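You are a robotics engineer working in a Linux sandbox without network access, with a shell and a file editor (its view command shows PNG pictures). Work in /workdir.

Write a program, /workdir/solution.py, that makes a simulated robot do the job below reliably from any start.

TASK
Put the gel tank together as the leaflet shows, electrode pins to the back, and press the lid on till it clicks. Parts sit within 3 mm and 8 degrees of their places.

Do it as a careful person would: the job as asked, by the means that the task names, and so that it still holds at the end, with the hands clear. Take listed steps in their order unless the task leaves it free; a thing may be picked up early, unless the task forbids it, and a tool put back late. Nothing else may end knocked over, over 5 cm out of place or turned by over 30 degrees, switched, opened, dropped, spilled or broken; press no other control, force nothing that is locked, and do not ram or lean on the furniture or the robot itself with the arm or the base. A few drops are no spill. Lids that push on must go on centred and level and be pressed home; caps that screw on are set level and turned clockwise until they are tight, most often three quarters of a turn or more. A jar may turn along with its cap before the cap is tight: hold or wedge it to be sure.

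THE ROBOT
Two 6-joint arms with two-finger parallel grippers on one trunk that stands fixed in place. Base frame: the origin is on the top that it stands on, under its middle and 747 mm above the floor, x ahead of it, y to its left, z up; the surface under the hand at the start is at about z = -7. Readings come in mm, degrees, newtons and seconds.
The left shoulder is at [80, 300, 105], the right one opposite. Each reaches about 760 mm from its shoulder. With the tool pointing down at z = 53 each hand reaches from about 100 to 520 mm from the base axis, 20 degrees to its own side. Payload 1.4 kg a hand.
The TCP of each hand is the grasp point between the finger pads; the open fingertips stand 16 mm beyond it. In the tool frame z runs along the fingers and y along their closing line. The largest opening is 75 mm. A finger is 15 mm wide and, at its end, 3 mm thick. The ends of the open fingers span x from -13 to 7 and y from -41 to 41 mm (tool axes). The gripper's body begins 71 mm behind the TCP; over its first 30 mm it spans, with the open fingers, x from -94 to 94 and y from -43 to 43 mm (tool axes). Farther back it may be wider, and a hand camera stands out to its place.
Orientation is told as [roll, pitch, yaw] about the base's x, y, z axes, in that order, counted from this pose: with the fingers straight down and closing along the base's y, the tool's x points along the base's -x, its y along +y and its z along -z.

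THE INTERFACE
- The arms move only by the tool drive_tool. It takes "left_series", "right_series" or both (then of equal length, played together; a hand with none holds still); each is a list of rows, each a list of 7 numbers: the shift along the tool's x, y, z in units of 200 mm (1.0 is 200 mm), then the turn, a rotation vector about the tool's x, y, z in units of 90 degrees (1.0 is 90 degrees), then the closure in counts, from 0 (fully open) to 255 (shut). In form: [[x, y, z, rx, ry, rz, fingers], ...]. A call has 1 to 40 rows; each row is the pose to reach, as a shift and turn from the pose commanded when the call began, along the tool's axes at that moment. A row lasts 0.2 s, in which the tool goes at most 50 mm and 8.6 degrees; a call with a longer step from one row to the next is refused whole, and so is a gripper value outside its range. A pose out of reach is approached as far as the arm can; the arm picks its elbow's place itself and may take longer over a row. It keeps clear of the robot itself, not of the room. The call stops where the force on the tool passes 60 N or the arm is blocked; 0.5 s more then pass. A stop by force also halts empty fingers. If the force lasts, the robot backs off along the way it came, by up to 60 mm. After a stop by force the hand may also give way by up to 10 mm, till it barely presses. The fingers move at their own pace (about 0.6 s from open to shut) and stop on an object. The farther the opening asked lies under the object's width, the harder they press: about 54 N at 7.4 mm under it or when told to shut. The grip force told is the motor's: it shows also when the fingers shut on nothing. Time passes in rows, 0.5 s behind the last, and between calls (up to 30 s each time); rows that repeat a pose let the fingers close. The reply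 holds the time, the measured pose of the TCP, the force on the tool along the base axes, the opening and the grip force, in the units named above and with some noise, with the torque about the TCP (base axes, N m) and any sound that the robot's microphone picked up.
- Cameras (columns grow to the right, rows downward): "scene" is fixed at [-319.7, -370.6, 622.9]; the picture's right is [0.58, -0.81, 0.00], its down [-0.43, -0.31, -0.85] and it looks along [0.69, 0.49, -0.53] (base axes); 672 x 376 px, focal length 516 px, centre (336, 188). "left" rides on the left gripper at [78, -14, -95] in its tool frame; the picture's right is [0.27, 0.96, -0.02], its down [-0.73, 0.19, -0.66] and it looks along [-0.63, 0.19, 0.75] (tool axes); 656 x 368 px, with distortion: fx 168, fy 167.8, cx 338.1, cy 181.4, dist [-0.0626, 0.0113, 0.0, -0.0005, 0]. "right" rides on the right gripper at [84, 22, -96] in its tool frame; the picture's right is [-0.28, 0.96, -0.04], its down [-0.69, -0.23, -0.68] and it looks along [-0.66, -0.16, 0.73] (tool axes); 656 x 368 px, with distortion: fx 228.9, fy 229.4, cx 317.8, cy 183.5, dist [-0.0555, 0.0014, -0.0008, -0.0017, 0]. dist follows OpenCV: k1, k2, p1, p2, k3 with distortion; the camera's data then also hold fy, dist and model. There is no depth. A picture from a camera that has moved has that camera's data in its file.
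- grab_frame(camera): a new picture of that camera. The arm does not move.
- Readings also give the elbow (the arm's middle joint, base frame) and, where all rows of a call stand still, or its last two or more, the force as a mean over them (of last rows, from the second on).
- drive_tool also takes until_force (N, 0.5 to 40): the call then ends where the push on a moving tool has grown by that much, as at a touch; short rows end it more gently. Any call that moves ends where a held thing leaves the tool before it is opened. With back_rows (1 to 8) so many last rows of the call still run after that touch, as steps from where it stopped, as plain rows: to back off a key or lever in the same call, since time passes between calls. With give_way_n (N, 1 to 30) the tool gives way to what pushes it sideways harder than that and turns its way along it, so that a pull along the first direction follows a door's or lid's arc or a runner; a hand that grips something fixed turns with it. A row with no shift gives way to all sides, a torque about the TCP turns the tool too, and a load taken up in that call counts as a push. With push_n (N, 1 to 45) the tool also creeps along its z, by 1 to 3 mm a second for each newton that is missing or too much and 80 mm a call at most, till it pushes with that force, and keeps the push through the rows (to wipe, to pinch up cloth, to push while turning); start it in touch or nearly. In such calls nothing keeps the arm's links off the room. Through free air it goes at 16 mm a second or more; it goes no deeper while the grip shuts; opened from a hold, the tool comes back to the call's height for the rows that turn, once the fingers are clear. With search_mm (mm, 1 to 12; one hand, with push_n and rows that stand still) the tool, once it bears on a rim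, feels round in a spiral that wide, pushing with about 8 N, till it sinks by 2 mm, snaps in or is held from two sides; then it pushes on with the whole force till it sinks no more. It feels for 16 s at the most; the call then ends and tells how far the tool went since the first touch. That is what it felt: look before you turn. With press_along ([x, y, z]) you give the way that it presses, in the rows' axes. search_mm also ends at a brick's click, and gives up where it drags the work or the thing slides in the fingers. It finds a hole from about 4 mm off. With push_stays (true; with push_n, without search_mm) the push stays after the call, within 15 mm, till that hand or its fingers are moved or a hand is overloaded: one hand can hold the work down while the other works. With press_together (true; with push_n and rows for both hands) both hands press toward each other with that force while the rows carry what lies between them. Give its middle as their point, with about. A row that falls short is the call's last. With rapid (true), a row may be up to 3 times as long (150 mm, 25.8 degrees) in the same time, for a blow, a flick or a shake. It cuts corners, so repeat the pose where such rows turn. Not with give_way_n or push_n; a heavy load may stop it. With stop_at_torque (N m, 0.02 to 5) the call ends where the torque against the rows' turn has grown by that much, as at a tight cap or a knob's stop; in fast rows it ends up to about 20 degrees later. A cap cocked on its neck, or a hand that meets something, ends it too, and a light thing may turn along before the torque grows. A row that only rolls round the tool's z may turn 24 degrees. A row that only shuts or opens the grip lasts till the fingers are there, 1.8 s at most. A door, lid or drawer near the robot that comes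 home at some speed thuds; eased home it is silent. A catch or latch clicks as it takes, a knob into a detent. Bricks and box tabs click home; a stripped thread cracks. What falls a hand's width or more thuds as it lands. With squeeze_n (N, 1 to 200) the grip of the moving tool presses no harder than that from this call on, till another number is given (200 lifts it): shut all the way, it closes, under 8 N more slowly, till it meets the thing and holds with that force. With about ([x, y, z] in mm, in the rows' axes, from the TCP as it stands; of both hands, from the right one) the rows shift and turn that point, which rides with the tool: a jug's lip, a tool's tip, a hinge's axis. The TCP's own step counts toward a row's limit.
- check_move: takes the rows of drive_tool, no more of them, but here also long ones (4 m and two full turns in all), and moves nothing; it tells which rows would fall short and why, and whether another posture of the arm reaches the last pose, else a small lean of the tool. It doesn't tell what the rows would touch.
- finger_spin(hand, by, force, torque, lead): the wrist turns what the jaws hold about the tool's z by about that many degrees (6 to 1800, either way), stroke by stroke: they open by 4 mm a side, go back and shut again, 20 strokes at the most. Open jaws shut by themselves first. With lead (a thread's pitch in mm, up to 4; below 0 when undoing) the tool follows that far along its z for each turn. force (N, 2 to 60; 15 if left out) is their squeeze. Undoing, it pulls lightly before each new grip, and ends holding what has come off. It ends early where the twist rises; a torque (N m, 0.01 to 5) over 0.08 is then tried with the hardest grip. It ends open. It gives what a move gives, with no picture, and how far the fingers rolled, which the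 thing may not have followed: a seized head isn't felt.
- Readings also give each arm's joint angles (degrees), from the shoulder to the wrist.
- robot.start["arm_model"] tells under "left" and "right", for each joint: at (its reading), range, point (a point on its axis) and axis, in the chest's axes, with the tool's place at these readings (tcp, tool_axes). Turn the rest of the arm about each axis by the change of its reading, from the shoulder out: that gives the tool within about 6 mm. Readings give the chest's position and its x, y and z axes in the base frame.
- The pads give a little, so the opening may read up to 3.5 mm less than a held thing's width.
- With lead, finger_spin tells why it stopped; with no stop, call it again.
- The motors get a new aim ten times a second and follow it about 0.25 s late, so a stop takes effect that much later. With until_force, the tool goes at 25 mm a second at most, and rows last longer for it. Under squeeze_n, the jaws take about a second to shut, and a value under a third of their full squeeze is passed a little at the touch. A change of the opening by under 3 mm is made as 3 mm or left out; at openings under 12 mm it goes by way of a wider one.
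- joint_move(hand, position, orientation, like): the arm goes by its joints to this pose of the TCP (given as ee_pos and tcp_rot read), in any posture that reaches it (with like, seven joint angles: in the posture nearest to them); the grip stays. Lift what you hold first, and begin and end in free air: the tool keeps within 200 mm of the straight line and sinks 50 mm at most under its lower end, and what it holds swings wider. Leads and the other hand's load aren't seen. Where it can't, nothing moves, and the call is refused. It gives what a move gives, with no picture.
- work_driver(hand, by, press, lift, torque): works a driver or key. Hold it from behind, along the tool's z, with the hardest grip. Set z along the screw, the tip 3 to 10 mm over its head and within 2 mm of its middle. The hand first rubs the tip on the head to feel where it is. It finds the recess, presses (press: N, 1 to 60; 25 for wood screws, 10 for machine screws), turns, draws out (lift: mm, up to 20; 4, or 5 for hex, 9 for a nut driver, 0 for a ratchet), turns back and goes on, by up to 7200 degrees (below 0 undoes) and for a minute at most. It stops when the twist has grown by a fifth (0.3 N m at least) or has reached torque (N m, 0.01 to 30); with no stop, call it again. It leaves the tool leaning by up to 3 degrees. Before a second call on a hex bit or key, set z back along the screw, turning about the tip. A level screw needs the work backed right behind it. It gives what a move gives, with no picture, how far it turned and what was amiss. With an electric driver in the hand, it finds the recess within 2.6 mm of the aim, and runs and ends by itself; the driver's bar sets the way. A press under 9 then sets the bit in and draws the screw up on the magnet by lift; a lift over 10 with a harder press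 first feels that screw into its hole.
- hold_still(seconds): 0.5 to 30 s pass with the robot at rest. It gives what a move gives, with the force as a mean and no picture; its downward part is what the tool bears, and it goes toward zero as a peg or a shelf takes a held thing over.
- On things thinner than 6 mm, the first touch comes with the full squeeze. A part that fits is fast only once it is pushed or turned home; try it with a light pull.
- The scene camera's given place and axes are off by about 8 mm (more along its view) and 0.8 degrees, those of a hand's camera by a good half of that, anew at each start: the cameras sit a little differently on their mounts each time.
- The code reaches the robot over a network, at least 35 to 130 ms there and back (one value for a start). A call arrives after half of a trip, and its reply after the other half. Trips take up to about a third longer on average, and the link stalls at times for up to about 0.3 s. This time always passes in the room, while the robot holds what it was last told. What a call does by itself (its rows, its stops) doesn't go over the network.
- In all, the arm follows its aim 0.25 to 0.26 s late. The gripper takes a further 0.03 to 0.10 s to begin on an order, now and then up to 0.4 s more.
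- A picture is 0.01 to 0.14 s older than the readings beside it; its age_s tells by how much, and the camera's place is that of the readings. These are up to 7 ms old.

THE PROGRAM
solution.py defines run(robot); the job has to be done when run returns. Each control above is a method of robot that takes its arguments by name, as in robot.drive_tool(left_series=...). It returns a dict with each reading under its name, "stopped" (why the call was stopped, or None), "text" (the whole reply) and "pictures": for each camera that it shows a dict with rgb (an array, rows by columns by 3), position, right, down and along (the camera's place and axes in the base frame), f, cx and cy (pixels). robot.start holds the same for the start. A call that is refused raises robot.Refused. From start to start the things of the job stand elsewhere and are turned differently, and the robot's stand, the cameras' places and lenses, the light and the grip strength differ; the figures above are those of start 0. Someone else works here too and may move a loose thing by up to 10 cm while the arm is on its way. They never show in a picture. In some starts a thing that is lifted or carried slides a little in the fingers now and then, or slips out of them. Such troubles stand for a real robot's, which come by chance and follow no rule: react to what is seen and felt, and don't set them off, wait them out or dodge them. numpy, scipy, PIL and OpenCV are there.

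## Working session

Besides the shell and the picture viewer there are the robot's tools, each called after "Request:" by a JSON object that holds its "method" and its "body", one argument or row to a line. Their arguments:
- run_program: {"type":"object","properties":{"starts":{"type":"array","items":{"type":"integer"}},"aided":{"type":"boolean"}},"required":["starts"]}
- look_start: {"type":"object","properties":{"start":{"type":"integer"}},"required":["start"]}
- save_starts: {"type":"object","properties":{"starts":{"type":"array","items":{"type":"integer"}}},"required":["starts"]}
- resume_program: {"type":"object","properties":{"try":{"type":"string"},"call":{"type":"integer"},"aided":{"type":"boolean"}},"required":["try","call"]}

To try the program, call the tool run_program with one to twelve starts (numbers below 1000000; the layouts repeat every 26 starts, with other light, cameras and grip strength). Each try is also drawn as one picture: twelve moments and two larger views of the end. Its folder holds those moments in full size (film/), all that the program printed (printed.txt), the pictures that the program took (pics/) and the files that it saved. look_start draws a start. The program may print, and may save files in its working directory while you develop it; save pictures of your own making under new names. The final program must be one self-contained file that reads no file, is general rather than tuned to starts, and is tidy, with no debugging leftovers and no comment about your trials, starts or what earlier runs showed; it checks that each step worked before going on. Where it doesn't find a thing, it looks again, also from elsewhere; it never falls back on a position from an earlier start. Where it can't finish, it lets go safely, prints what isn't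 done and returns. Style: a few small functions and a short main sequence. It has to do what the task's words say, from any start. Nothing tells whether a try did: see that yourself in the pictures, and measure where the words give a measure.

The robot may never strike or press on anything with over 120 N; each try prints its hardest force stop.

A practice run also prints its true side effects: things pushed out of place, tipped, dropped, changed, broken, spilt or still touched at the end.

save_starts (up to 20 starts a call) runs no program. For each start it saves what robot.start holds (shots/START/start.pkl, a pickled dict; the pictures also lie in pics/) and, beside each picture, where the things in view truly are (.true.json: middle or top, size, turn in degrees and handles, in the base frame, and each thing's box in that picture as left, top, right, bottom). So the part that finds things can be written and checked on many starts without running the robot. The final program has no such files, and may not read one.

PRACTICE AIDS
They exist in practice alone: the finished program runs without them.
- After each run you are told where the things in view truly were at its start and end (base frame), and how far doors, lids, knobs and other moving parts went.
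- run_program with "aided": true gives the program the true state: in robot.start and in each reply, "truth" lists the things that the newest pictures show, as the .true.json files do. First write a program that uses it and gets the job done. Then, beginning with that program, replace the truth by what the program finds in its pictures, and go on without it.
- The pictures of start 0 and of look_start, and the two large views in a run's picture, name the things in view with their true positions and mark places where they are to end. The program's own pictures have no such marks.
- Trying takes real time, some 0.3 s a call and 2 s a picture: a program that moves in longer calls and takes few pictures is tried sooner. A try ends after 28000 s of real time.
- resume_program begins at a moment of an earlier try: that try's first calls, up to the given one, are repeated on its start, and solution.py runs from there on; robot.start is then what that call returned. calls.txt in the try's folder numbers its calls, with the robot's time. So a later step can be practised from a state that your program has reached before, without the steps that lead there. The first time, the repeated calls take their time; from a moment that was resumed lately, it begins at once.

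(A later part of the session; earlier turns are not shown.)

View /tmp/g223.png

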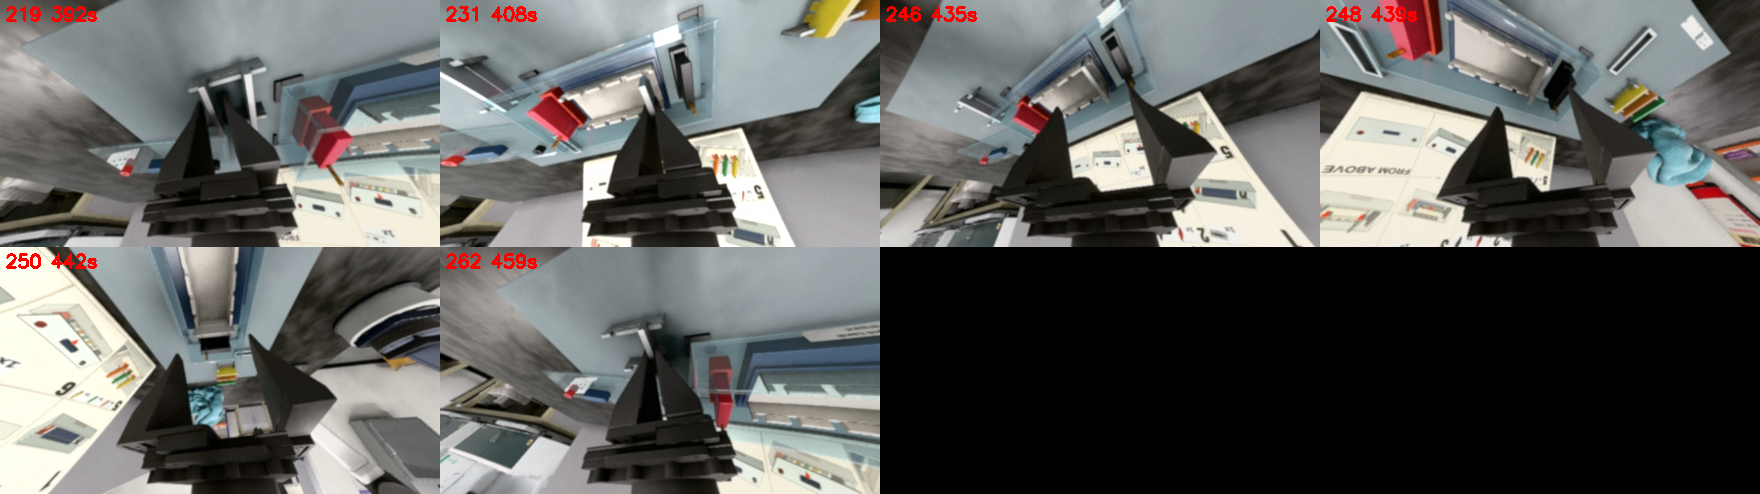

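Request:
{"method": "run_program", "body": {
  "starts": [208,209,210,211,212,213,214,215,227,228,229,230]
}}

```text
start 208: the program ran to its end; ended at 749 s after 467 calls; force stops 0; side effects: none; picture: runs/041_start208/film.png
truly, at the start (base frame, mm): black electrode middle [440.0, -9.0, 38.0], turned 87.0 degrees; red electrode middle [300.0, 321.0, 38.0], turned 83.0 degrees; gel casting tray middle [559.0, 408.0, 11.0], turned 102.0 degrees; casting gate middle [288.0, -1.0, 21.0], turned 83.0 degrees; casting gate middle [284.0, -35.0, 21.0], turned 83.0 degrees; yellow gel comb middle [360.0, 374.0, 22.0], turned 83.0 degrees; green gel comb middle [367.0, 437.0, 22.0], turned -97.0 degrees; orange gel comb middle [363.0, 406.0, 22.0], turned 83.0 degrees; gel tank lid middle [342.0, -177.0, 17.0], turned 30.0 degrees; gel tank middle [363.0, 143.0, 34.0], turned -97.0 degrees; gel tank kit board middle [363.0, 143.0, 9.0], turned -97.0 degrees; gel tank leaflet middle [635.0, 91.0, 126.0], turned -97.0 degrees; teal lab t-shirt middle [491.0, 624.0, 37.0], its own corners (two of the hem, then the upper outer ends) [[488.0, 530.0, -4.0], [473.0, 636.0, -5.0], [609.0, 529.0, 5.0], [423.0, 562.0, -6.0]], the middle of its top edge [535.0, 730.0, -3.0], 12% lying open
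truly, at the end (base frame, mm): black electrode middle [373.0, 232.0, 45.0], turned -97.0 degrees; red electrode middle [353.0, 55.0, 45.0], turned -97.0 degrees; gel casting tray middle [362.0, 143.0, 38.0], turned -97.0 degrees; casting gate middle [356.0, 93.0, 46.0], turned 84.0 degrees; casting gate middle [368.0, 193.0, 46.0], turned 84.0 degrees; yellow gel comb middle [365.0, 168.0, 47.0], turned 84.0 degrees; green gel comb middle [362.0, 143.0, 47.0], turned -96.0 degrees; orange gel comb middle [359.0, 118.0, 47.0], turned 84.0 degrees; gel tank lid middle [363.0, 143.0, 77.0], turned -97.0 degrees; gel tank middle [363.0, 143.0, 34.0], turned -97.0 degrees; gel tank kit board middle [363.0, 143.0, 9.0], turned -97.0 degrees; teal lab t-shirt middle [491.0, 624.0, 37.0], its own corners (two of the hem, then the upper outer ends) [[488.0, 530.0, -4.0], [473.0, 636.0, -5.0], [609.0, 529.0, 5.0], [423.0, 562.0, -6.0]], the middle of its top edge [535.0, 730.0, -3.0], 12% lying open
The tank is together and the lid has clicked.

start 209: the program ran to its end; ended at 743 s after 444 calls; force stops 0; side effects: none; picture: runs/041_start209/film.png
truly, at the start (base frame, mm): black electrode middle [271.0, 164.0, 39.0], turned -89.0 degrees; red electrode middle [439.0, -193.0, 39.0], turned -97.0 degrees; gel casting tray middle [442.0, 290.0, 15.0], turned 105.0 degrees; casting gate middle [303.0, -160.0, 23.0], turned 91.0 degrees; casting gate middle [304.0, -195.0, 23.0], turned -88.0 degrees; yellow gel comb middle [323.0, 226.0, 24.0], turned -89.0 degrees; green gel comb middle [322.0, 290.0, 24.0], turned 91.0 degrees; orange gel comb middle [322.0, 258.0, 24.0], turned 91.0 degrees; gel tank lid middle [381.0, -332.0,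 18.0], turned 135.0 degrees; teal lab t-shirt middle [418.0, 489.0, 38.0], its own corners (two of the hem, then the upper outer ends) [[429.0, 395.0, -2.0], [399.0, 499.0, -4.0], [549.0, 411.0, 6.0], [360.0, 419.0, -4.0]], the middle of its top edge [447.0, 600.0, -1.0], 12% lying open; gel tank middle [358.0, -5.0, 36.0], turned -89.0 degrees; gel tank kit board middle [358.0, -5.0, 11.0], turned -89.0 degrees; gel tank leaflet middle [635.0, -49.0, 127.0], turned -88.0 degrees
truly, at the end (base frame, mm): black electrode middle [356.0, 86.0, 47.0], turned -89.0 degrees; red electrode middle [360.0, -93.0, 47.0], turned -89.0 degrees; gel casting tray middle [358.0, -3.0, 40.0], turned 91.0 degrees; casting gate middle [359.0, -54.0, 48.0], turned 91.0 degrees; casting gate middle [357.0, 48.0, 48.0], turned -89.0 degrees; yellow gel comb middle [357.0, 22.0, 49.0], turned -89.0 degrees; green gel comb middle [358.0, -3.0, 49.0], turned 91.0 degrees; orange gel comb middle [358.0, -29.0, 49.0], turned 91.0 degrees; gel tank lid middle [359.0, -4.0, 79.0], turned -89.0 degrees; teal lab t-shirt middle [418.0, 489.0, 38.0], its own corners (two of the hem, then the upper outer ends) [[429.0, 395.0, -2.0], [399.0, 499.0, -4.0], [549.0, 411.0, 6.0], [360.0, 419.0, -4.0]], the middle of its top edge [447.0, 600.0, -1.0], 12% lying open; gel tank middle [359.0, -4.0, 36.0], turned -89.0 degrees
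The tank is together and the lid has clicked.

start 210: the program ran to its end; ended at 823 s after 501 calls; force stops 0; side effects: none; picture: runs/041_start210/film.png
truly, at the start (base frame, mm): black electrode middle [416.0, -298.0, 43.0], turned 89.0 degrees; gel casting tray middle [505.0, 154.0, 18.0], turned -126.0 degrees; casting gate middle [276.0, -277.0, 27.0], turned 89.0 degrees; casting gate middle [275.0, -312.0, 27.0], turned 89.0 degrees; yellow gel comb middle [315.0, 104.0, 27.0], turned -91.0 degrees; green gel comb middle [316.0, 168.0, 27.0], turned 89.0 degrees; orange gel comb middle [316.0, 136.0, 27.0], turned -91.0 degrees; gel tank lid middle [374.0, -498.0, 19.0], turned -132.0 degrees; teal lab t-shirt middle [422.0, 364.0, 42.0], its own corners (two of the hem, then the upper outer ends) [[429.0, 269.0, 2.0], [404.0, 374.0, 0.0], [550.0, 280.0, 10.0], [362.0, 296.0, -1.0]], the middle of its top edge [458.0, 473.0, 3.0], 12% lying open; gel tank middle [338.0, -127.0, 39.0], turned -91.0 degrees; gel tank kit board middle [338.0, -127.0, 15.0], turned -91.0 degrees; gel tank leaflet middle [608.0, -134.0, 131.0], turned -91.0 degrees
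truly, at the end (base frame, mm): black electrode middle [341.0, -38.0, 51.0], turned -91.0 degrees; red electrode middle [336.0, -216.0, 51.0], turned -91.0 degrees; gel casting tray middle [339.0, -127.0, 44.0], turned 88.0 degrees; casting gate middle [340.0, -77.0, 52.0], turned 88.0 degrees; casting gate middle [338.0, -177.0, 52.0], turned 88.0 degrees; yellow gel comb middle [340.0, -102.0, 53.0], turned -92.0 degrees; green gel comb middle [339.0, -127.0, 53.0], turned 88.0 degrees; orange gel comb middle [339.0, -152.0, 53.0], turned 89.0 degrees; gel tank lid middle [338.0, -127.0, 82.0], turned -91.0 degrees; teal lab t-shirt middle [423.0, 363.0, 42.0], its own corners (two of the hem, then the upper outer ends) [[429.0, 270.0, 2.0], [404.0, 374.0, 0.0], [550.0, 280.0, 11.0], [362.0, 296.0, -1.0]], the middle of its top edge [458.0, 472.0, 3.0], 12% lying open; gel tank middle [338.0, -127.0, 39.0], turned -92.0 degrees; gel tank kit board middle [338.0, -127.0, 15.0], turned -91.0 degrees
The tank is together and the lid has clicked.

start 211: the program ran to its end; ended at 718 s after 444 calls; force stops 0; side effects: none; picture: runs/041_start211/film.png
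truly, at the start (base frame, mm): black electrode middle [258.0, 0.0, 39.0], turned 84.0 degrees; red electrode middle [417.0, -325.0, 39.0], turned 88.0 degrees; gel casting tray middle [437.0, 129.0, 14.0], turned 154.0 degrees; casting gate middle [274.0, -302.0, 22.0], turned 88.0 degrees; casting gate middle [272.0, -338.0, 22.0], turned 88.0 degrees; yellow gel comb middle [316.0, 88.0, 23.0], turned 88.0 degrees; green gel comb middle [318.0, 154.0, 23.0], turned -92.0 degrees; orange gel comb middle [317.0, 121.0, 23.0], turned -92.0 degrees; gel tank lid middle [340.0, -506.0, 15.0], turned -10.0 degrees; teal lab t-shirt middle [427.0, 341.0, 36.0], its own corners (two of the hem, then the upper outer ends) [[432.0, 247.0, -3.0], [408.0, 352.0, -5.0], [553.0, 256.0, 5.0], [365.0, 274.0, -6.0]], the middle of its top edge [462.0, 450.0, -3.0], 12% lying open; gel tank middle [338.0, -148.0, 35.0], turned -92.0 degrees; gel tank kit board middle [338.0, -148.0, 10.0], turned -92.0 degrees; gel tank leaflet middle [614.0, -194.0, 126.0], turned -92.0 degrees
truly, at the end (base frame, mm): black electrode middle [341.0, -56.0, 47.0], turned -92.0 degrees; red electrode middle [335.0, -240.0, 47.0], turned -92.0 degrees; gel casting tray middle [338.0, -149.0, 40.0], turned 88.0 degrees; casting gate middle [339.0, -97.0, 48.0], turned 88.0 degrees; casting gate middle [336.0, -201.0, 48.0], turned 88.0 degrees; yellow gel comb middle [339.0, -123.0, 49.0], turned 88.0 degrees; green gel comb middle [338.0, -149.0, 49.0], turned 88.0 degrees; orange gel comb middle [337.0, -175.0, 49.0], turned -92.0 degrees; gel tank lid middle [338.0, -148.0, 79.0], turned -92.0 degrees; teal lab t-shirt middle [427.0, 341.0, 36.0], its own corners (two of the hem, then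 the upper outer ends) [[432.0, 247.0, -3.0], [408.0, 352.0, -5.0], [553.0, 257.0, 5.0], [365.0, 275.0, -6.0]], the middle of its top edge [462.0, 450.0, -3.0], 12% lying open; gel tank middle [338.0, -148.0, 35.0], turned -92.0 degrees; gel tank kit board middle [338.0, -148.0, 10.0], turned -92.0 degrees
The tank is together and the lid has clicked.

start 212: the program ran to its end; ended at 900 s after 522 calls; force stops 0; side effects: none; picture: runs/041_start212/film.png
truly, at the start (base frame, mm): black electrode middle [454.0, -266.0, 38.0], turned 103.0 degrees; red electrode middle [266.0, 97.0, 38.0], turned -80.0 degrees; gel casting tray middle [418.0, 155.0, 14.0], turned 38.0 degrees; casting gate middle [312.0, -244.0, 22.0], turned 96.0 degrees; casting gate middle [315.0, -279.0, 22.0], turned 96.0 degrees; yellow gel comb middle [298.0, 172.0, 22.0], turned -84.0 degrees; green gel comb middle [301.0, 140.0, 22.0], turned -84.0 degrees; orange gel comb middle [295.0, 204.0, 22.0], turned 96.0 degrees; gel tank lid middle [370.0, -372.0, 17.0], turned -179.0 degrees; teal lab t-shirt middle [375.0, 411.0, 37.0], its own corners (two of the hem, then the upper outer ends) [[393.0, 319.0, -3.0], [355.0, 420.0, -5.0], [512.0, 344.0, 5.0], [323.0, 337.0, -6.0]], the middle of its top edge [396.0, 524.0, -2.0], 12% lying open; gel tank middle [354.0, -86.0, 34.0], turned -84.0 degrees; gel tank kit board middle [354.0, -86.0, 10.0], turned -84.0 degrees; gel tank leaflet middle [622.0, -58.0, 126.0], turned -84.0 degrees
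truly, at the end (base frame, mm): black electrode middle [345.0, 3.0, 46.0], turned -84.0 degrees; red electrode middle [363.0, -175.0, 46.0], turned -84.0 degrees; gel casting tray middle [354.0, -86.0, 39.0], turned -84.0 degrees; casting gate middle [348.0, -36.0, 47.0], turned 96.0 degrees; casting gate middle [359.0, -137.0, 47.0], turned 96.0 degrees; yellow gel comb middle [351.0, -61.0, 48.0], turned -84.0 degrees; green gel comb middle [353.0, -86.0, 48.0], turned -84.0 degrees; orange gel comb middle [357.0, -111.0, 48.0], turned -84.0 degrees; gel tank lid middle [354.0, -86.0, 78.0], turned -84.0 degrees; teal lab t-shirt middle [375.0, 411.0, 37.0], its own corners (two of the hem, then the upper outer ends) [[393.0, 319.0, -3.0], [355.0, 420.0, -5.0], [512.0, 344.0, 5.0], [323.0, 337.0, -6.0]], the middle of its top edge [396.0, 524.0, -2.0], 12% lying open; gel tank middle [354.0, -86.0, 34.0], turned -84.0 degrees; gel tank kit board middle [354.0, -86.0, 10.0], turned -84.0 degrees
Trying again: the tray is not where it was.
The tank is together and the lid has clicked.

start 213: the program ran to its end; ended at 787 s after 479 calls; force stops 0; side effects: none; picture: runs/041_start213/film.png
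truly, at the start (base frame, mm): black electrode middle [249.0, 37.0, 45.0], turned 90.0 degrees; red electrode middle [418.0, -289.0, 45.0], turned 86.0 degrees; gel casting tray middle [486.0, 143.0, 20.0], turned -131.0 degrees; casting gate middle [273.0, -293.0, 29.0], turned 90.0 degrees; casting gate middle [273.0, -328.0, 29.0], turned 90.0 degrees; yellow gel comb middle [303.0, 98.0, 29.0], turned 90.0 degrees; green gel comb middle [303.0, 130.0, 29.0], turned 90.0 degrees; orange gel comb middle [303.0, 163.0, 29.0], turned 90.0 degrees; gel tank lid middle [318.0, -447.0, 24.0], turned 29.0 degrees; teal lab t-shirt middle [406.0, 355.0, 42.0], its own corners (two of the hem, then the upper outer ends) [[414.0, 261.0, 3.0], [387.0, 365.0, 1.0], [535.0, 274.0, 12.0], [346.0, 286.0, 1.0]], the middle of its top edge [438.0, 465.0, 4.0], 12% lying open; gel tank middle [333.0, -137.0, 41.0], turned -90.0 degrees; gel tank kit board middle [333.0, -137.0, 16.0], turned -90.0 degrees; gel tank leaflet middle [603.0, -152.0, 132.0], turned -91.0 degrees
truly, at the end (base frame, mm): red electrode middle [332.0, -228.0, 53.0], turned -90.0 degrees; gel casting tray middle [333.0, -137.0, 46.0], turned 90.0 degrees; casting gate middle [333.0, -86.0, 54.0], turned 90.0 degrees; casting gate middle [332.0, -188.0, 54.0], turned 90.0 degrees; yellow gel comb middle [333.0, -111.0, 55.0], turned 89.0 degrees; green gel comb middle [333.0, -137.0, 55.0], turned 89.0 degrees; orange gel comb middle [333.0, -163.0, 55.0], turned 90.0 degrees; gel tank lid middle [333.0, -137.0, 86.0], turned -90.0 degrees; teal lab t-shirt middle [406.0, 355.0, 42.0], its own corners (two of the hem, then the upper outer ends) [[414.0, 261.0, 3.0], [387.0, 365.0, 1.0], [535.0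, 275.0, 11.0], [346.0, 286.0, 1.0]], the middle of its top edge [438.0, 465.0, 4.0], 12% lying open; gel tank middle [333.0, -137.0, 41.0], turned -90.0 degrees; gel tank kit board middle [333.0, -137.0, 16.0], turned -90.0 degrees
The tank is together and the lid has clicked.

start 214: the program ran to its end; ended at 785 s after 454 calls; force stops 0; side effects: none; picture: runs/041_start214/film.png
truly, at the start (base frame, mm): black electrode middle [277.0, 153.0, 40.0], turned -95.0 degrees; red electrode middle [423.0, -215.0, 40.0], turned -92.0 degrees; gel casting tray middle [444.0, 199.0, 15.0], turned 70.0 degrees; casting gate middle [282.0, -191.0, 23.0], turned 88.0 degrees; casting gate middle [281.0, -226.0, 23.0], turned 88.0 degrees; yellow gel comb middle [328.0, 192.0, 24.0], turned 88.0 degrees; green gel comb middle [331.0, 256.0, 24.0], turned 88.0 degrees; orange gel comb middle [330.0, 224.0, 24.0], turned 88.0 degrees; gel tank lid middle [365.0, -409.0, 16.0], turned -130.0 degrees; teal lab t-shirt middle [441.0, 448.0, 39.0], its own corners (two of the hem, then the upper outer ends) [[445.0, 354.0, -2.0], [423.0, 459.0, -4.0], [566.0, 362.0, 7.0], [378.0, 382.0, -4.0]], the middle of its top edge [478.0, 557.0, -1.0], 12% lying open; gel tank middle [348.0, -40.0, 36.0], turned -92.0 degrees; gel tank kit board middle [348.0, -40.0, 12.0], turned -92.0 degrees; gel tank leaflet middle [619.0, -53.0, 128.0], turned -94.0 degrees
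truly, at the end (base frame, mm): black electrode middle [351.0, 49.0, 48.0], turned -92.0 degrees; red electrode middle [345.0, -130.0, 48.0], turned -92.0 degrees; gel casting tray middle [348.0, -40.0, 41.0], turned -92.0 degrees; casting gate middle [346.0, -91.0, 49.0], turned 88.0 degrees; casting gate middle [350.0, 10.0, 49.0], turned 88.0 degrees; yellow gel comb middle [349.0, -15.0, 49.0], turned 88.0 degrees; green gel comb middle [347.0, -40.0, 49.0], turned 88.0 degrees; orange gel comb middle [347.0, -66.0, 49.0], turned 89.0 degrees; gel tank lid middle [348.0, -40.0, 79.0], turned -92.0 degrees; teal lab t-shirt middle [441.0, 448.0, 39.0], its own corners (two of the hem, then the upper outer ends) [[445.0, 354.0, -2.0], [423.0, 459.0, -4.0], [566.0, 362.0, 7.0], [378.0, 382.0, -4.0]], the middle of its top edge [478.0, 557.0, -1.0], 12% lying open; gel tank middle [348.0, -40.0, 36.0], turned -92.0 degrees; gel tank kit board middle [348.0, -41.0, 12.0], turned -92.0 degrees
The tank is together and the lid has clicked.

start 215: the program ran to its end; ended at 779 s after 460 calls; force stops 0; side effects: none; picture: runs/041_start215/film.png
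truly, at the start (base frame, mm): black electrode middle [416.0, -263.0, 38.0], turned 83.0 degrees; red electrode middle [294.0, 78.0, 38.0], turned 86.0 degrees; gel casting tray middle [490.0, 194.0, 14.0], turned 158.0 degrees; casting gate middle [276.0, -228.0, 22.0], turned 83.0 degrees; casting gate middle [272.0, -263.0, 22.0], turned 83.0 degrees; yellow gel comb middle [352.0, 154.0, 22.0], turned 83.0 degrees; green gel comb middle [356.0, 186.0, 22.0], turned 83.0 degrees; orange gel comb middle [360.0, 219.0, 22.0], turned -97.0 degrees; gel tank lid middle [398.0, -408.0, 17.0], turned -127.0 degrees; teal lab t-shirt middle [484.0, 398.0, 36.0], its own corners (two of the hem, then the upper outer ends) [[481.0, 304.0, -4.0], [467.0, 411.0, -5.0], [603.0, 303.0, 5.0], [417.0, 337.0, -6.0]], the middle of its top edge [529.0, 504.0, -3.0], 12% lying open; gel tank middle [353.0, -81.0, 34.0], turned -97.0 degrees; gel tank kit board middle [353.0, -81.0, 10.0], turned -97.0 degrees; gel tank leaflet middle [621.0, -114.0, 126.0], turned -97.0 degrees
truly, at the end (base frame, mm): black electrode middle [365.0, 9.0, 46.0], turned -97.0 degrees; red electrode middle [343.0, -171.0, 46.0], turned -98.0 degrees; gel casting tray middle [353.0, -82.0, 39.0], turned 83.0 degrees; casting gate middle [347.0, -133.0, 47.0], turned 83.0 degrees; casting gate middle [359.0, -31.0, 47.0], turned 83.0 degrees; yellow gel comb middle [356.0, -56.0, 48.0], turned 84.0 degrees; green gel comb middle [353.0, -82.0, 48.0], turned 83.0 degrees; orange gel comb middle [350.0, -107.0, 48.0], turned -97.0 degrees; gel tank lid middle [354.0, -81.0, 79.0], turned -97.0 degrees; teal lab t-shirt middle [484.0, 398.0, 36.0], its own corners (two of the hem, then the upper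 outer ends) [[481.0, 304.0, -4.0], [467.0, 411.0, -5.0], [603.0, 303.0, 5.0], [417.0, 337.0, -6.0]], the middle of its top edge [529.0, 504.0, -3.0], 12% lying open; gel tank middle [354.0, -81.0, 34.0], turned -97.0 degrees; gel tank kit board middle [353.0, -81.0, 10.0], turned -97.0 degrees
The tank is together and the lid has clicked.

start 227: the program ran to its end; ended at 848 s after 515 calls; force stops 0; side effects: none; picture: runs/041_start227/film.png
truly, at the start (base frame, mm): black electrode middle [258.0, 81.0, 41.0], turned 96.0 degrees; red electrode middle [446.0, -211.0, 41.0], turned 93.0 degrees; gel casting tray middle [455.0, 179.0, 18.0], turned 103.0 degrees; casting gate middle [312.0, -227.0, 26.0], turned 96.0 degrees; casting gate middle [315.0, -260.0, 26.0], turned 96.0 degrees; yellow gel comb middle [298.0, 206.0, 26.0], turned 96.0 degrees; green gel comb middle [304.0, 144.0, 26.0], turned 96.0 degrees; orange gel comb middle [301.0, 175.0, 26.0], turned -84.0 degrees; gel tank lid middle [444.0, -387.0, 19.0], turned 9.0 degrees; teal lab t-shirt middle [378.0, 422.0, 42.0], its own corners (two of the hem, then the upper outer ends) [[395.0, 330.0, 2.0], [358.0, 431.0, 0.0], [514.0, 354.0, 10.0], [325.0, 348.0, -1.0]], the middle of its top edge [399.0, 535.0, 3.0], 12% lying open; gel tank middle [353.0, -74.0, 38.0], turned -84.0 degrees; gel tank kit board middle [353.0, -74.0, 14.0], turned -84.0 degrees; gel tank leaflet middle [631.0, -66.0, 131.0], turned -85.0 degrees
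truly, at the end (base frame, mm): black electrode middle [345.0, 11.0, 49.0], turned -85.0 degrees; red electrode middle [362.0, -161.0, 49.0], turned -84.0 degrees; gel casting tray middle [353.0, -74.0, 42.0], turned 96.0 degrees; casting gate middle [358.0, -123.0, 50.0], turned 96.0 degrees; casting gate middle [349.0, -26.0, 50.0], turned 96.0 degrees; yellow gel comb middle [351.0, -50.0, 51.0], turned 95.0 degrees; green gel comb middle [354.0, -74.0, 51.0], turned 96.0 degrees; orange gel comb middle [356.0, -99.0, 51.0], turned -84.0 degrees; gel tank lid middle [353.0, -74.0, 80.0], turned -84.0 degrees; teal lab t-shirt middle [378.0, 422.0, 42.0], its own corners (two of the hem, then the upper outer ends) [[395.0, 330.0, 2.0], [358.0, 431.0, 0.0], [514.0, 354.0, 10.0], [325.0, 348.0, -1.0]], the middle of its top edge [399.0, 535.0, 3.0], 12% lying open; gel tank middle [353.0, -74.0, 38.0], turned -84.0 degrees; gel tank kit board middle [353.0, -74.0, 14.0], turned -84.0 degrees
The tank is together and the lid has clicked.

start 228: the program ran to its end; ended at 796 s after 463 calls; force stops 0; side effects: none; picture: runs/041_start228/film.png
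truly, at the start (base frame, mm): black electrode middle [430.0, -250.0, 38.0], turned 84.0 degrees; red electrode middle [298.0, 106.0, 38.0], turned 84.0 degrees; gel casting tray middle [538.0, 206.0, 14.0], turned -62.0 degrees; casting gate middle [291.0, -218.0, 22.0], turned 84.0 degrees; casting gate middle [287.0, -253.0, 22.0], turned 84.0 degrees; yellow gel comb middle [364.0, 225.0, 22.0], turned 84.0 degrees; green gel comb middle [358.0, 161.0, 22.0], turned 84.0 degrees; orange gel comb middle [361.0, 193.0, 22.0], turned 84.0 degrees; gel tank lid middle [343.0, -452.0, 14.0], turned 47.0 degrees; teal lab t-shirt middle [485.0, 411.0, 37.0], its own corners (two of the hem, then the upper outer ends) [[483.0, 317.0, -3.0], [467.0, 423.0, -5.0], [605.0, 318.0, 5.0], [418.0, 348.0, -6.0]], the middle of its top edge [527.0, 517.0, -2.0], 12% lying open; gel tank middle [364.0, -72.0, 34.0], turned -96.0 degrees; gel tank kit board middle [364.0, -72.0, 10.0], turned -96.0 degrees; gel tank leaflet middle [633.0, -93.0, 126.0], turned -94.0 degrees
truly, at the end (base frame, mm): black electrode middle [374.0, 19.0, 46.0], turned -96.0 degrees; red electrode middle [355.0, -160.0, 46.0], turned -96.0 degrees; gel casting tray middle [364.0, -71.0, 39.0], turned -95.0 degrees; casting gate middle [360.0, -122.0, 47.0], turned 85.0 degrees; casting gate middle [370.0, -21.0, 47.0], turned 85.0 degrees; yellow gel comb middle [366.0, -46.0, 48.0], turned 85.0 degrees; green gel comb middle [364.0, -71.0, 48.0], turned 85.0 degrees; orange gel comb middle [362.0, -96.0, 48.0], turned 85.0 degrees; gel tank lid middle [364.0, -71.0, 78.0], turned -95.0 degrees; teal lab t-shirt middle [485.0, 411.0, 37.0], its own corners (two of the hem, then the upper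 outer ends) [[483.0, 317.0, -3.0], [467.0, 423.0, -5.0], [605.0, 318.0, 5.0], [418.0, 348.0, -6.0]], the middle of its top edge [527.0, 517.0, -2.0], 12% lying open; gel tank middle [364.0, -71.0, 34.0], turned -96.0 degrees; gel tank kit board middle [364.0, -72.0, 10.0], turned -96.0 degrees
The tank is together and the lid has clicked.

start 229: the program ran to its end; ended at 732 s after 448 calls; force stops 0; side effects: none; picture: runs/041_start229/film.png
truly, at the start (base frame, mm): black electrode middle [252.0, 15.0, 38.0], turned 83.0 degrees; red electrode middle [389.0, -311.0, 38.0], turned 86.0 degrees; gel casting tray middle [462.0, 116.0, 14.0], turned -26.0 degrees; casting gate middle [251.0, -283.0, 21.0], turned 86.0 degrees; casting gate middle [248.0, -318.0, 21.0], turned 86.0 degrees; yellow gel comb middle [307.0, 93.0, 22.0], turned -94.0 degrees; green gel comb middle [312.0, 156.0, 22.0], turned -94.0 degrees; orange gel comb middle [309.0, 125.0, 22.0], turned 85.0 degrees; gel tank lid middle [309.0, -392.0, 17.0], turned -177.0 degrees; teal lab t-shirt middle [427.0, 349.0, 36.0], its own corners (two of the hem, then the upper outer ends) [[429.0, 254.0, -3.0], [409.0, 361.0, -5.0], [550.0, 259.0, 5.0], [363.0, 285.0, -6.0]], the middle of its top edge [467.0, 456.0, -2.0], 12% lying open; gel tank middle [319.0, -137.0, 34.0], turned -94.0 degrees; gel tank kit board middle [319.0, -137.0, 10.0], turned -94.0 degrees; gel tank leaflet middle [592.0, -166.0, 126.0], turned -95.0 degrees
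truly, at the end (base frame, mm): black electrode middle [326.0, -48.0, 45.0], turned -95.0 degrees; red electrode middle [313.0, -225.0, 45.0], turned -94.0 degrees; gel casting tray middle [319.0, -137.0, 39.0], turned -95.0 degrees; casting gate middle [323.0, -87.0, 47.0], turned 85.0 degrees; casting gate middle [315.0, -187.0, 47.0], turned 85.0 degrees; yellow gel comb middle [321.0, -112.0, 47.0], turned -95.0 degrees; green gel comb middle [319.0, -137.0, 47.0], turned -95.0 degrees; orange gel comb middle [317.0, -162.0, 47.0], turned 85.0 degrees; gel tank lid middle [319.0, -137.0, 77.0], turned -94.0 degrees; teal lab t-shirt middle [427.0, 349.0, 37.0], its own corners (two of the hem, then the upper outer ends) [[429.0, 255.0, -3.0], [409.0, 361.0, -5.0], [550.0, 259.0, 6.0], [363.0, 285.0, -6.0]], the middle of its top edge [467.0, 456.0, -2.0], 12% lying open; gel tank middle [319.0, -137.0, 34.0], turned -94.0 degrees; gel tank kit board middle [319.0, -137.0, 10.0], turned -94.0 degrees
The tank is together and the lid has clicked.

start 230: the program ran to its end; ended at 786 s after 478 calls; force stops 0; side effects: none; picture: runs/041_start230/film.png
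truly, at the start (base frame, mm): black electrode middle [283.0, 167.0, 44.0], turned -90.0 degrees; red electrode middle [460.0, -157.0, 44.0], turned -91.0 degrees; gel casting tray middle [486.0, 241.0, 19.0], turned 169.0 degrees; casting gate middle [309.0, -161.0, 27.0], turned 90.0 degrees; casting gate middle [310.0, -196.0, 27.0], turned 90.0 degrees; yellow gel comb middle [337.0, 228.0, 28.0], turned 90.0 degrees; green gel comb middle [337.0, 294.0, 28.0], turned -90.0 degrees; orange gel comb middle [337.0, 261.0, 28.0], turned 90.0 degrees; gel tank lid middle [381.0, -261.0, 22.0], turned 6.0 degrees; teal lab t-shirt middle [438.0, 487.0, 42.0], its own corners (two of the hem, then the upper outer ends) [[447.0, 393.0, 2.0], [419.0, 497.0, 0.0], [567.0, 407.0, 10.0], [379.0, 418.0, -1.0]], the middle of its top edge [470.0, 597.0, 3.0], 12% lying open; gel tank middle [368.0, -5.0, 40.0], turned -90.0 degrees; gel tank kit board middle [368.0, -5.0, 15.0], turned -90.0 degrees; gel tank leaflet middle [637.0, -17.0, 131.0], turned -90.0 degrees
truly, at the end (base frame, mm): black electrode middle [368.0, 85.0, 52.0], turned -90.0 degrees; red electrode middle [369.0, -96.0, 52.0], turned -90.0 degrees; gel casting tray middle [369.0, -6.0, 45.0], turned 91.0 degrees; casting gate middle [368.0, 46.0, 53.0], turned 91.0 degrees; casting gate middle [370.0, -57.0, 53.0], turned 91.0 degrees; yellow gel comb middle [369.0, 20.0, 53.0], turned 91.0 degrees; green gel comb middle [369.0, -6.0, 53.0], turned -89.0 degrees; orange gel comb middle [369.0, -32.0, 53.0], turned 91.0 degrees; gel tank lid middle [369.0, -5.0, 84.0], turned -90.0 degrees; teal lab t-shirt middle [438.0, 487.0, 42.0], its own corners (two of the hem, then the upper outer ends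) [[447.0, 393.0, 2.0], [419.0, 497.0, 0.0], [567.0, 407.0, 10.0], [379.0, 418.0, -1.0]], the middle of its top edge [470.0, 597.0, 3.0], 12% lying open
The tank is together and the lid has clicked.
```

```bash
cd /workdir; cmp solution.py runs/041_start213/solution.py && echo same; for d in 040_start216 040_start220 040_start224 040_start233 041_start212; do echo $d; awk 'NF>4' runs/$d/calls.txt | head -3; cat runs/$d/printed.txt; done
python3 - <<'E'
import cv2,glob,numpy as np
def sheet(d,t0,t1,out,w=300,cols=6):
    T={int(c[0]):float(c[1]) for c in map(str.split,open(f'runs/{d}/calls.txt'))}
    ims=[]
    for f in sorted(glob.glob(f'runs/{d}/pics/*.png')):
        n=int(f.split('/')[-1][:3])
        if n and t0<T[n]<t1:
            i=cv2.resize(cv2.imread(f),(w,w*368//656),interpolation=cv2.INTER_AREA); cv2.putText(i,f'{n} {T[n]:.0f}s',(3,14),0,0.45,(0,0,255),1); ims.append(i)
    print(d,len(ims))
    while len(ims)%cols: ims.append(0*ims[0])
    cv2.imwrite(out,np.vstack([np.hstack(ims[k:k+cols]) for k in range(0,len(ims),cols)]))
sheet('041_start213',690,800,'/tmp/a213.png',560,3)
sheet('040_start220',360,640,'/tmp/a220.png')
sheet('040_start224',640,800,'/tmp/a224.png')
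sheet('040_start233',690,880,'/tmp/a233.png')
sheet('041_start212',270,480,'/tmp/a212.png')
sheet('040_start216',360,560,'/tmp/a216.png')
E
```

```text
same
040_start216
Trying again: the jaws did not get round the gate.
The tank is together and the lid has clicked.
040_start220
Trying again: the gate is not where it was.
The tank is together and the lid has clicked.
040_start224
Trying again: the lid is not where it was.
The tank is together and the lid has clicked.
040_start233
Trying again: the lid is not where it was.
The tank is together and the lid has clicked.
041_start212
Trying again: the tray is not where it was.
The tank is together and the lid has clicked.Traceback (most recent call last):
  File "<stdin>", line 12, in <module>
  File "<stdin>", line 7, in sheet
KeyError: 480
```

View /tmp/a213.png

```text
The path /tmp/a213.png does not exist. Please provide a valid path.
```

View /tmp/a220.png

```text
The path /tmp/a220.png does not exist. Please provide a valid path.
```

View /tmp/a224.png

```text
The path /tmp/a224.png does not exist. Please provide a valid path.
```

View /tmp/a233.png

```text
The path /tmp/a233.png does not exist. Please provide a valid path.
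```

View /tmp/a212.png

```text
The path /tmp/a212.png does not exist. Please provide a valid path.
```

```bash
cd /workdir && cat > sheet.py <<'E'
import cv2,glob,numpy as np
def sheet(d,t0,t1,out,w=400,cols=4):
    T={int(c[0]):float(c[1]) for c in map(str.split,open(f'runs/{d}/calls.txt'))}
    ims=[]
    for f in sorted(glob.glob(f'runs/{d}/pics/*.png')):
        n=int(f.split('/')[-1][:3]); t=T.get(n,max(T.values()))
        if n and t0<t<t1:
            i=cv2.resize(cv2.imread(f),(w,w*368//656),interpolation=cv2.INTER_AREA); cv2.putText(i,f'{n} {t:.0f}s',(3,14),0,0.45,(0,0,255),1); ims.append(i)
    print(d,len(ims))
    while len(ims)%cols: ims.append(0*ims[0])
    cv2.imwrite(out,np.vstack([np.hstack(ims[k:k+cols]) for k in range(0,len(ims),cols)]))
E
python3 - <<'E'
from sheet import sheet
sheet('041_start213',690,800,'/tmp/a213.png',560,3)
sheet('040_start220',360,640,'/tmp/a220.png')
sheet('040_start224',640,800,'/tmp/a224.png')
sheet('040_start233',690,880,'/tmp/a233.png')
sheet('041_start212',270,480,'/tmp/a212.png')
sheet('040_start216',360,560,'/tmp/a216.png')
E
```

```text
041_start213 38
040_start220 49
040_start224 28
040_start233 33
041_start212 38
040_start216 35
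```

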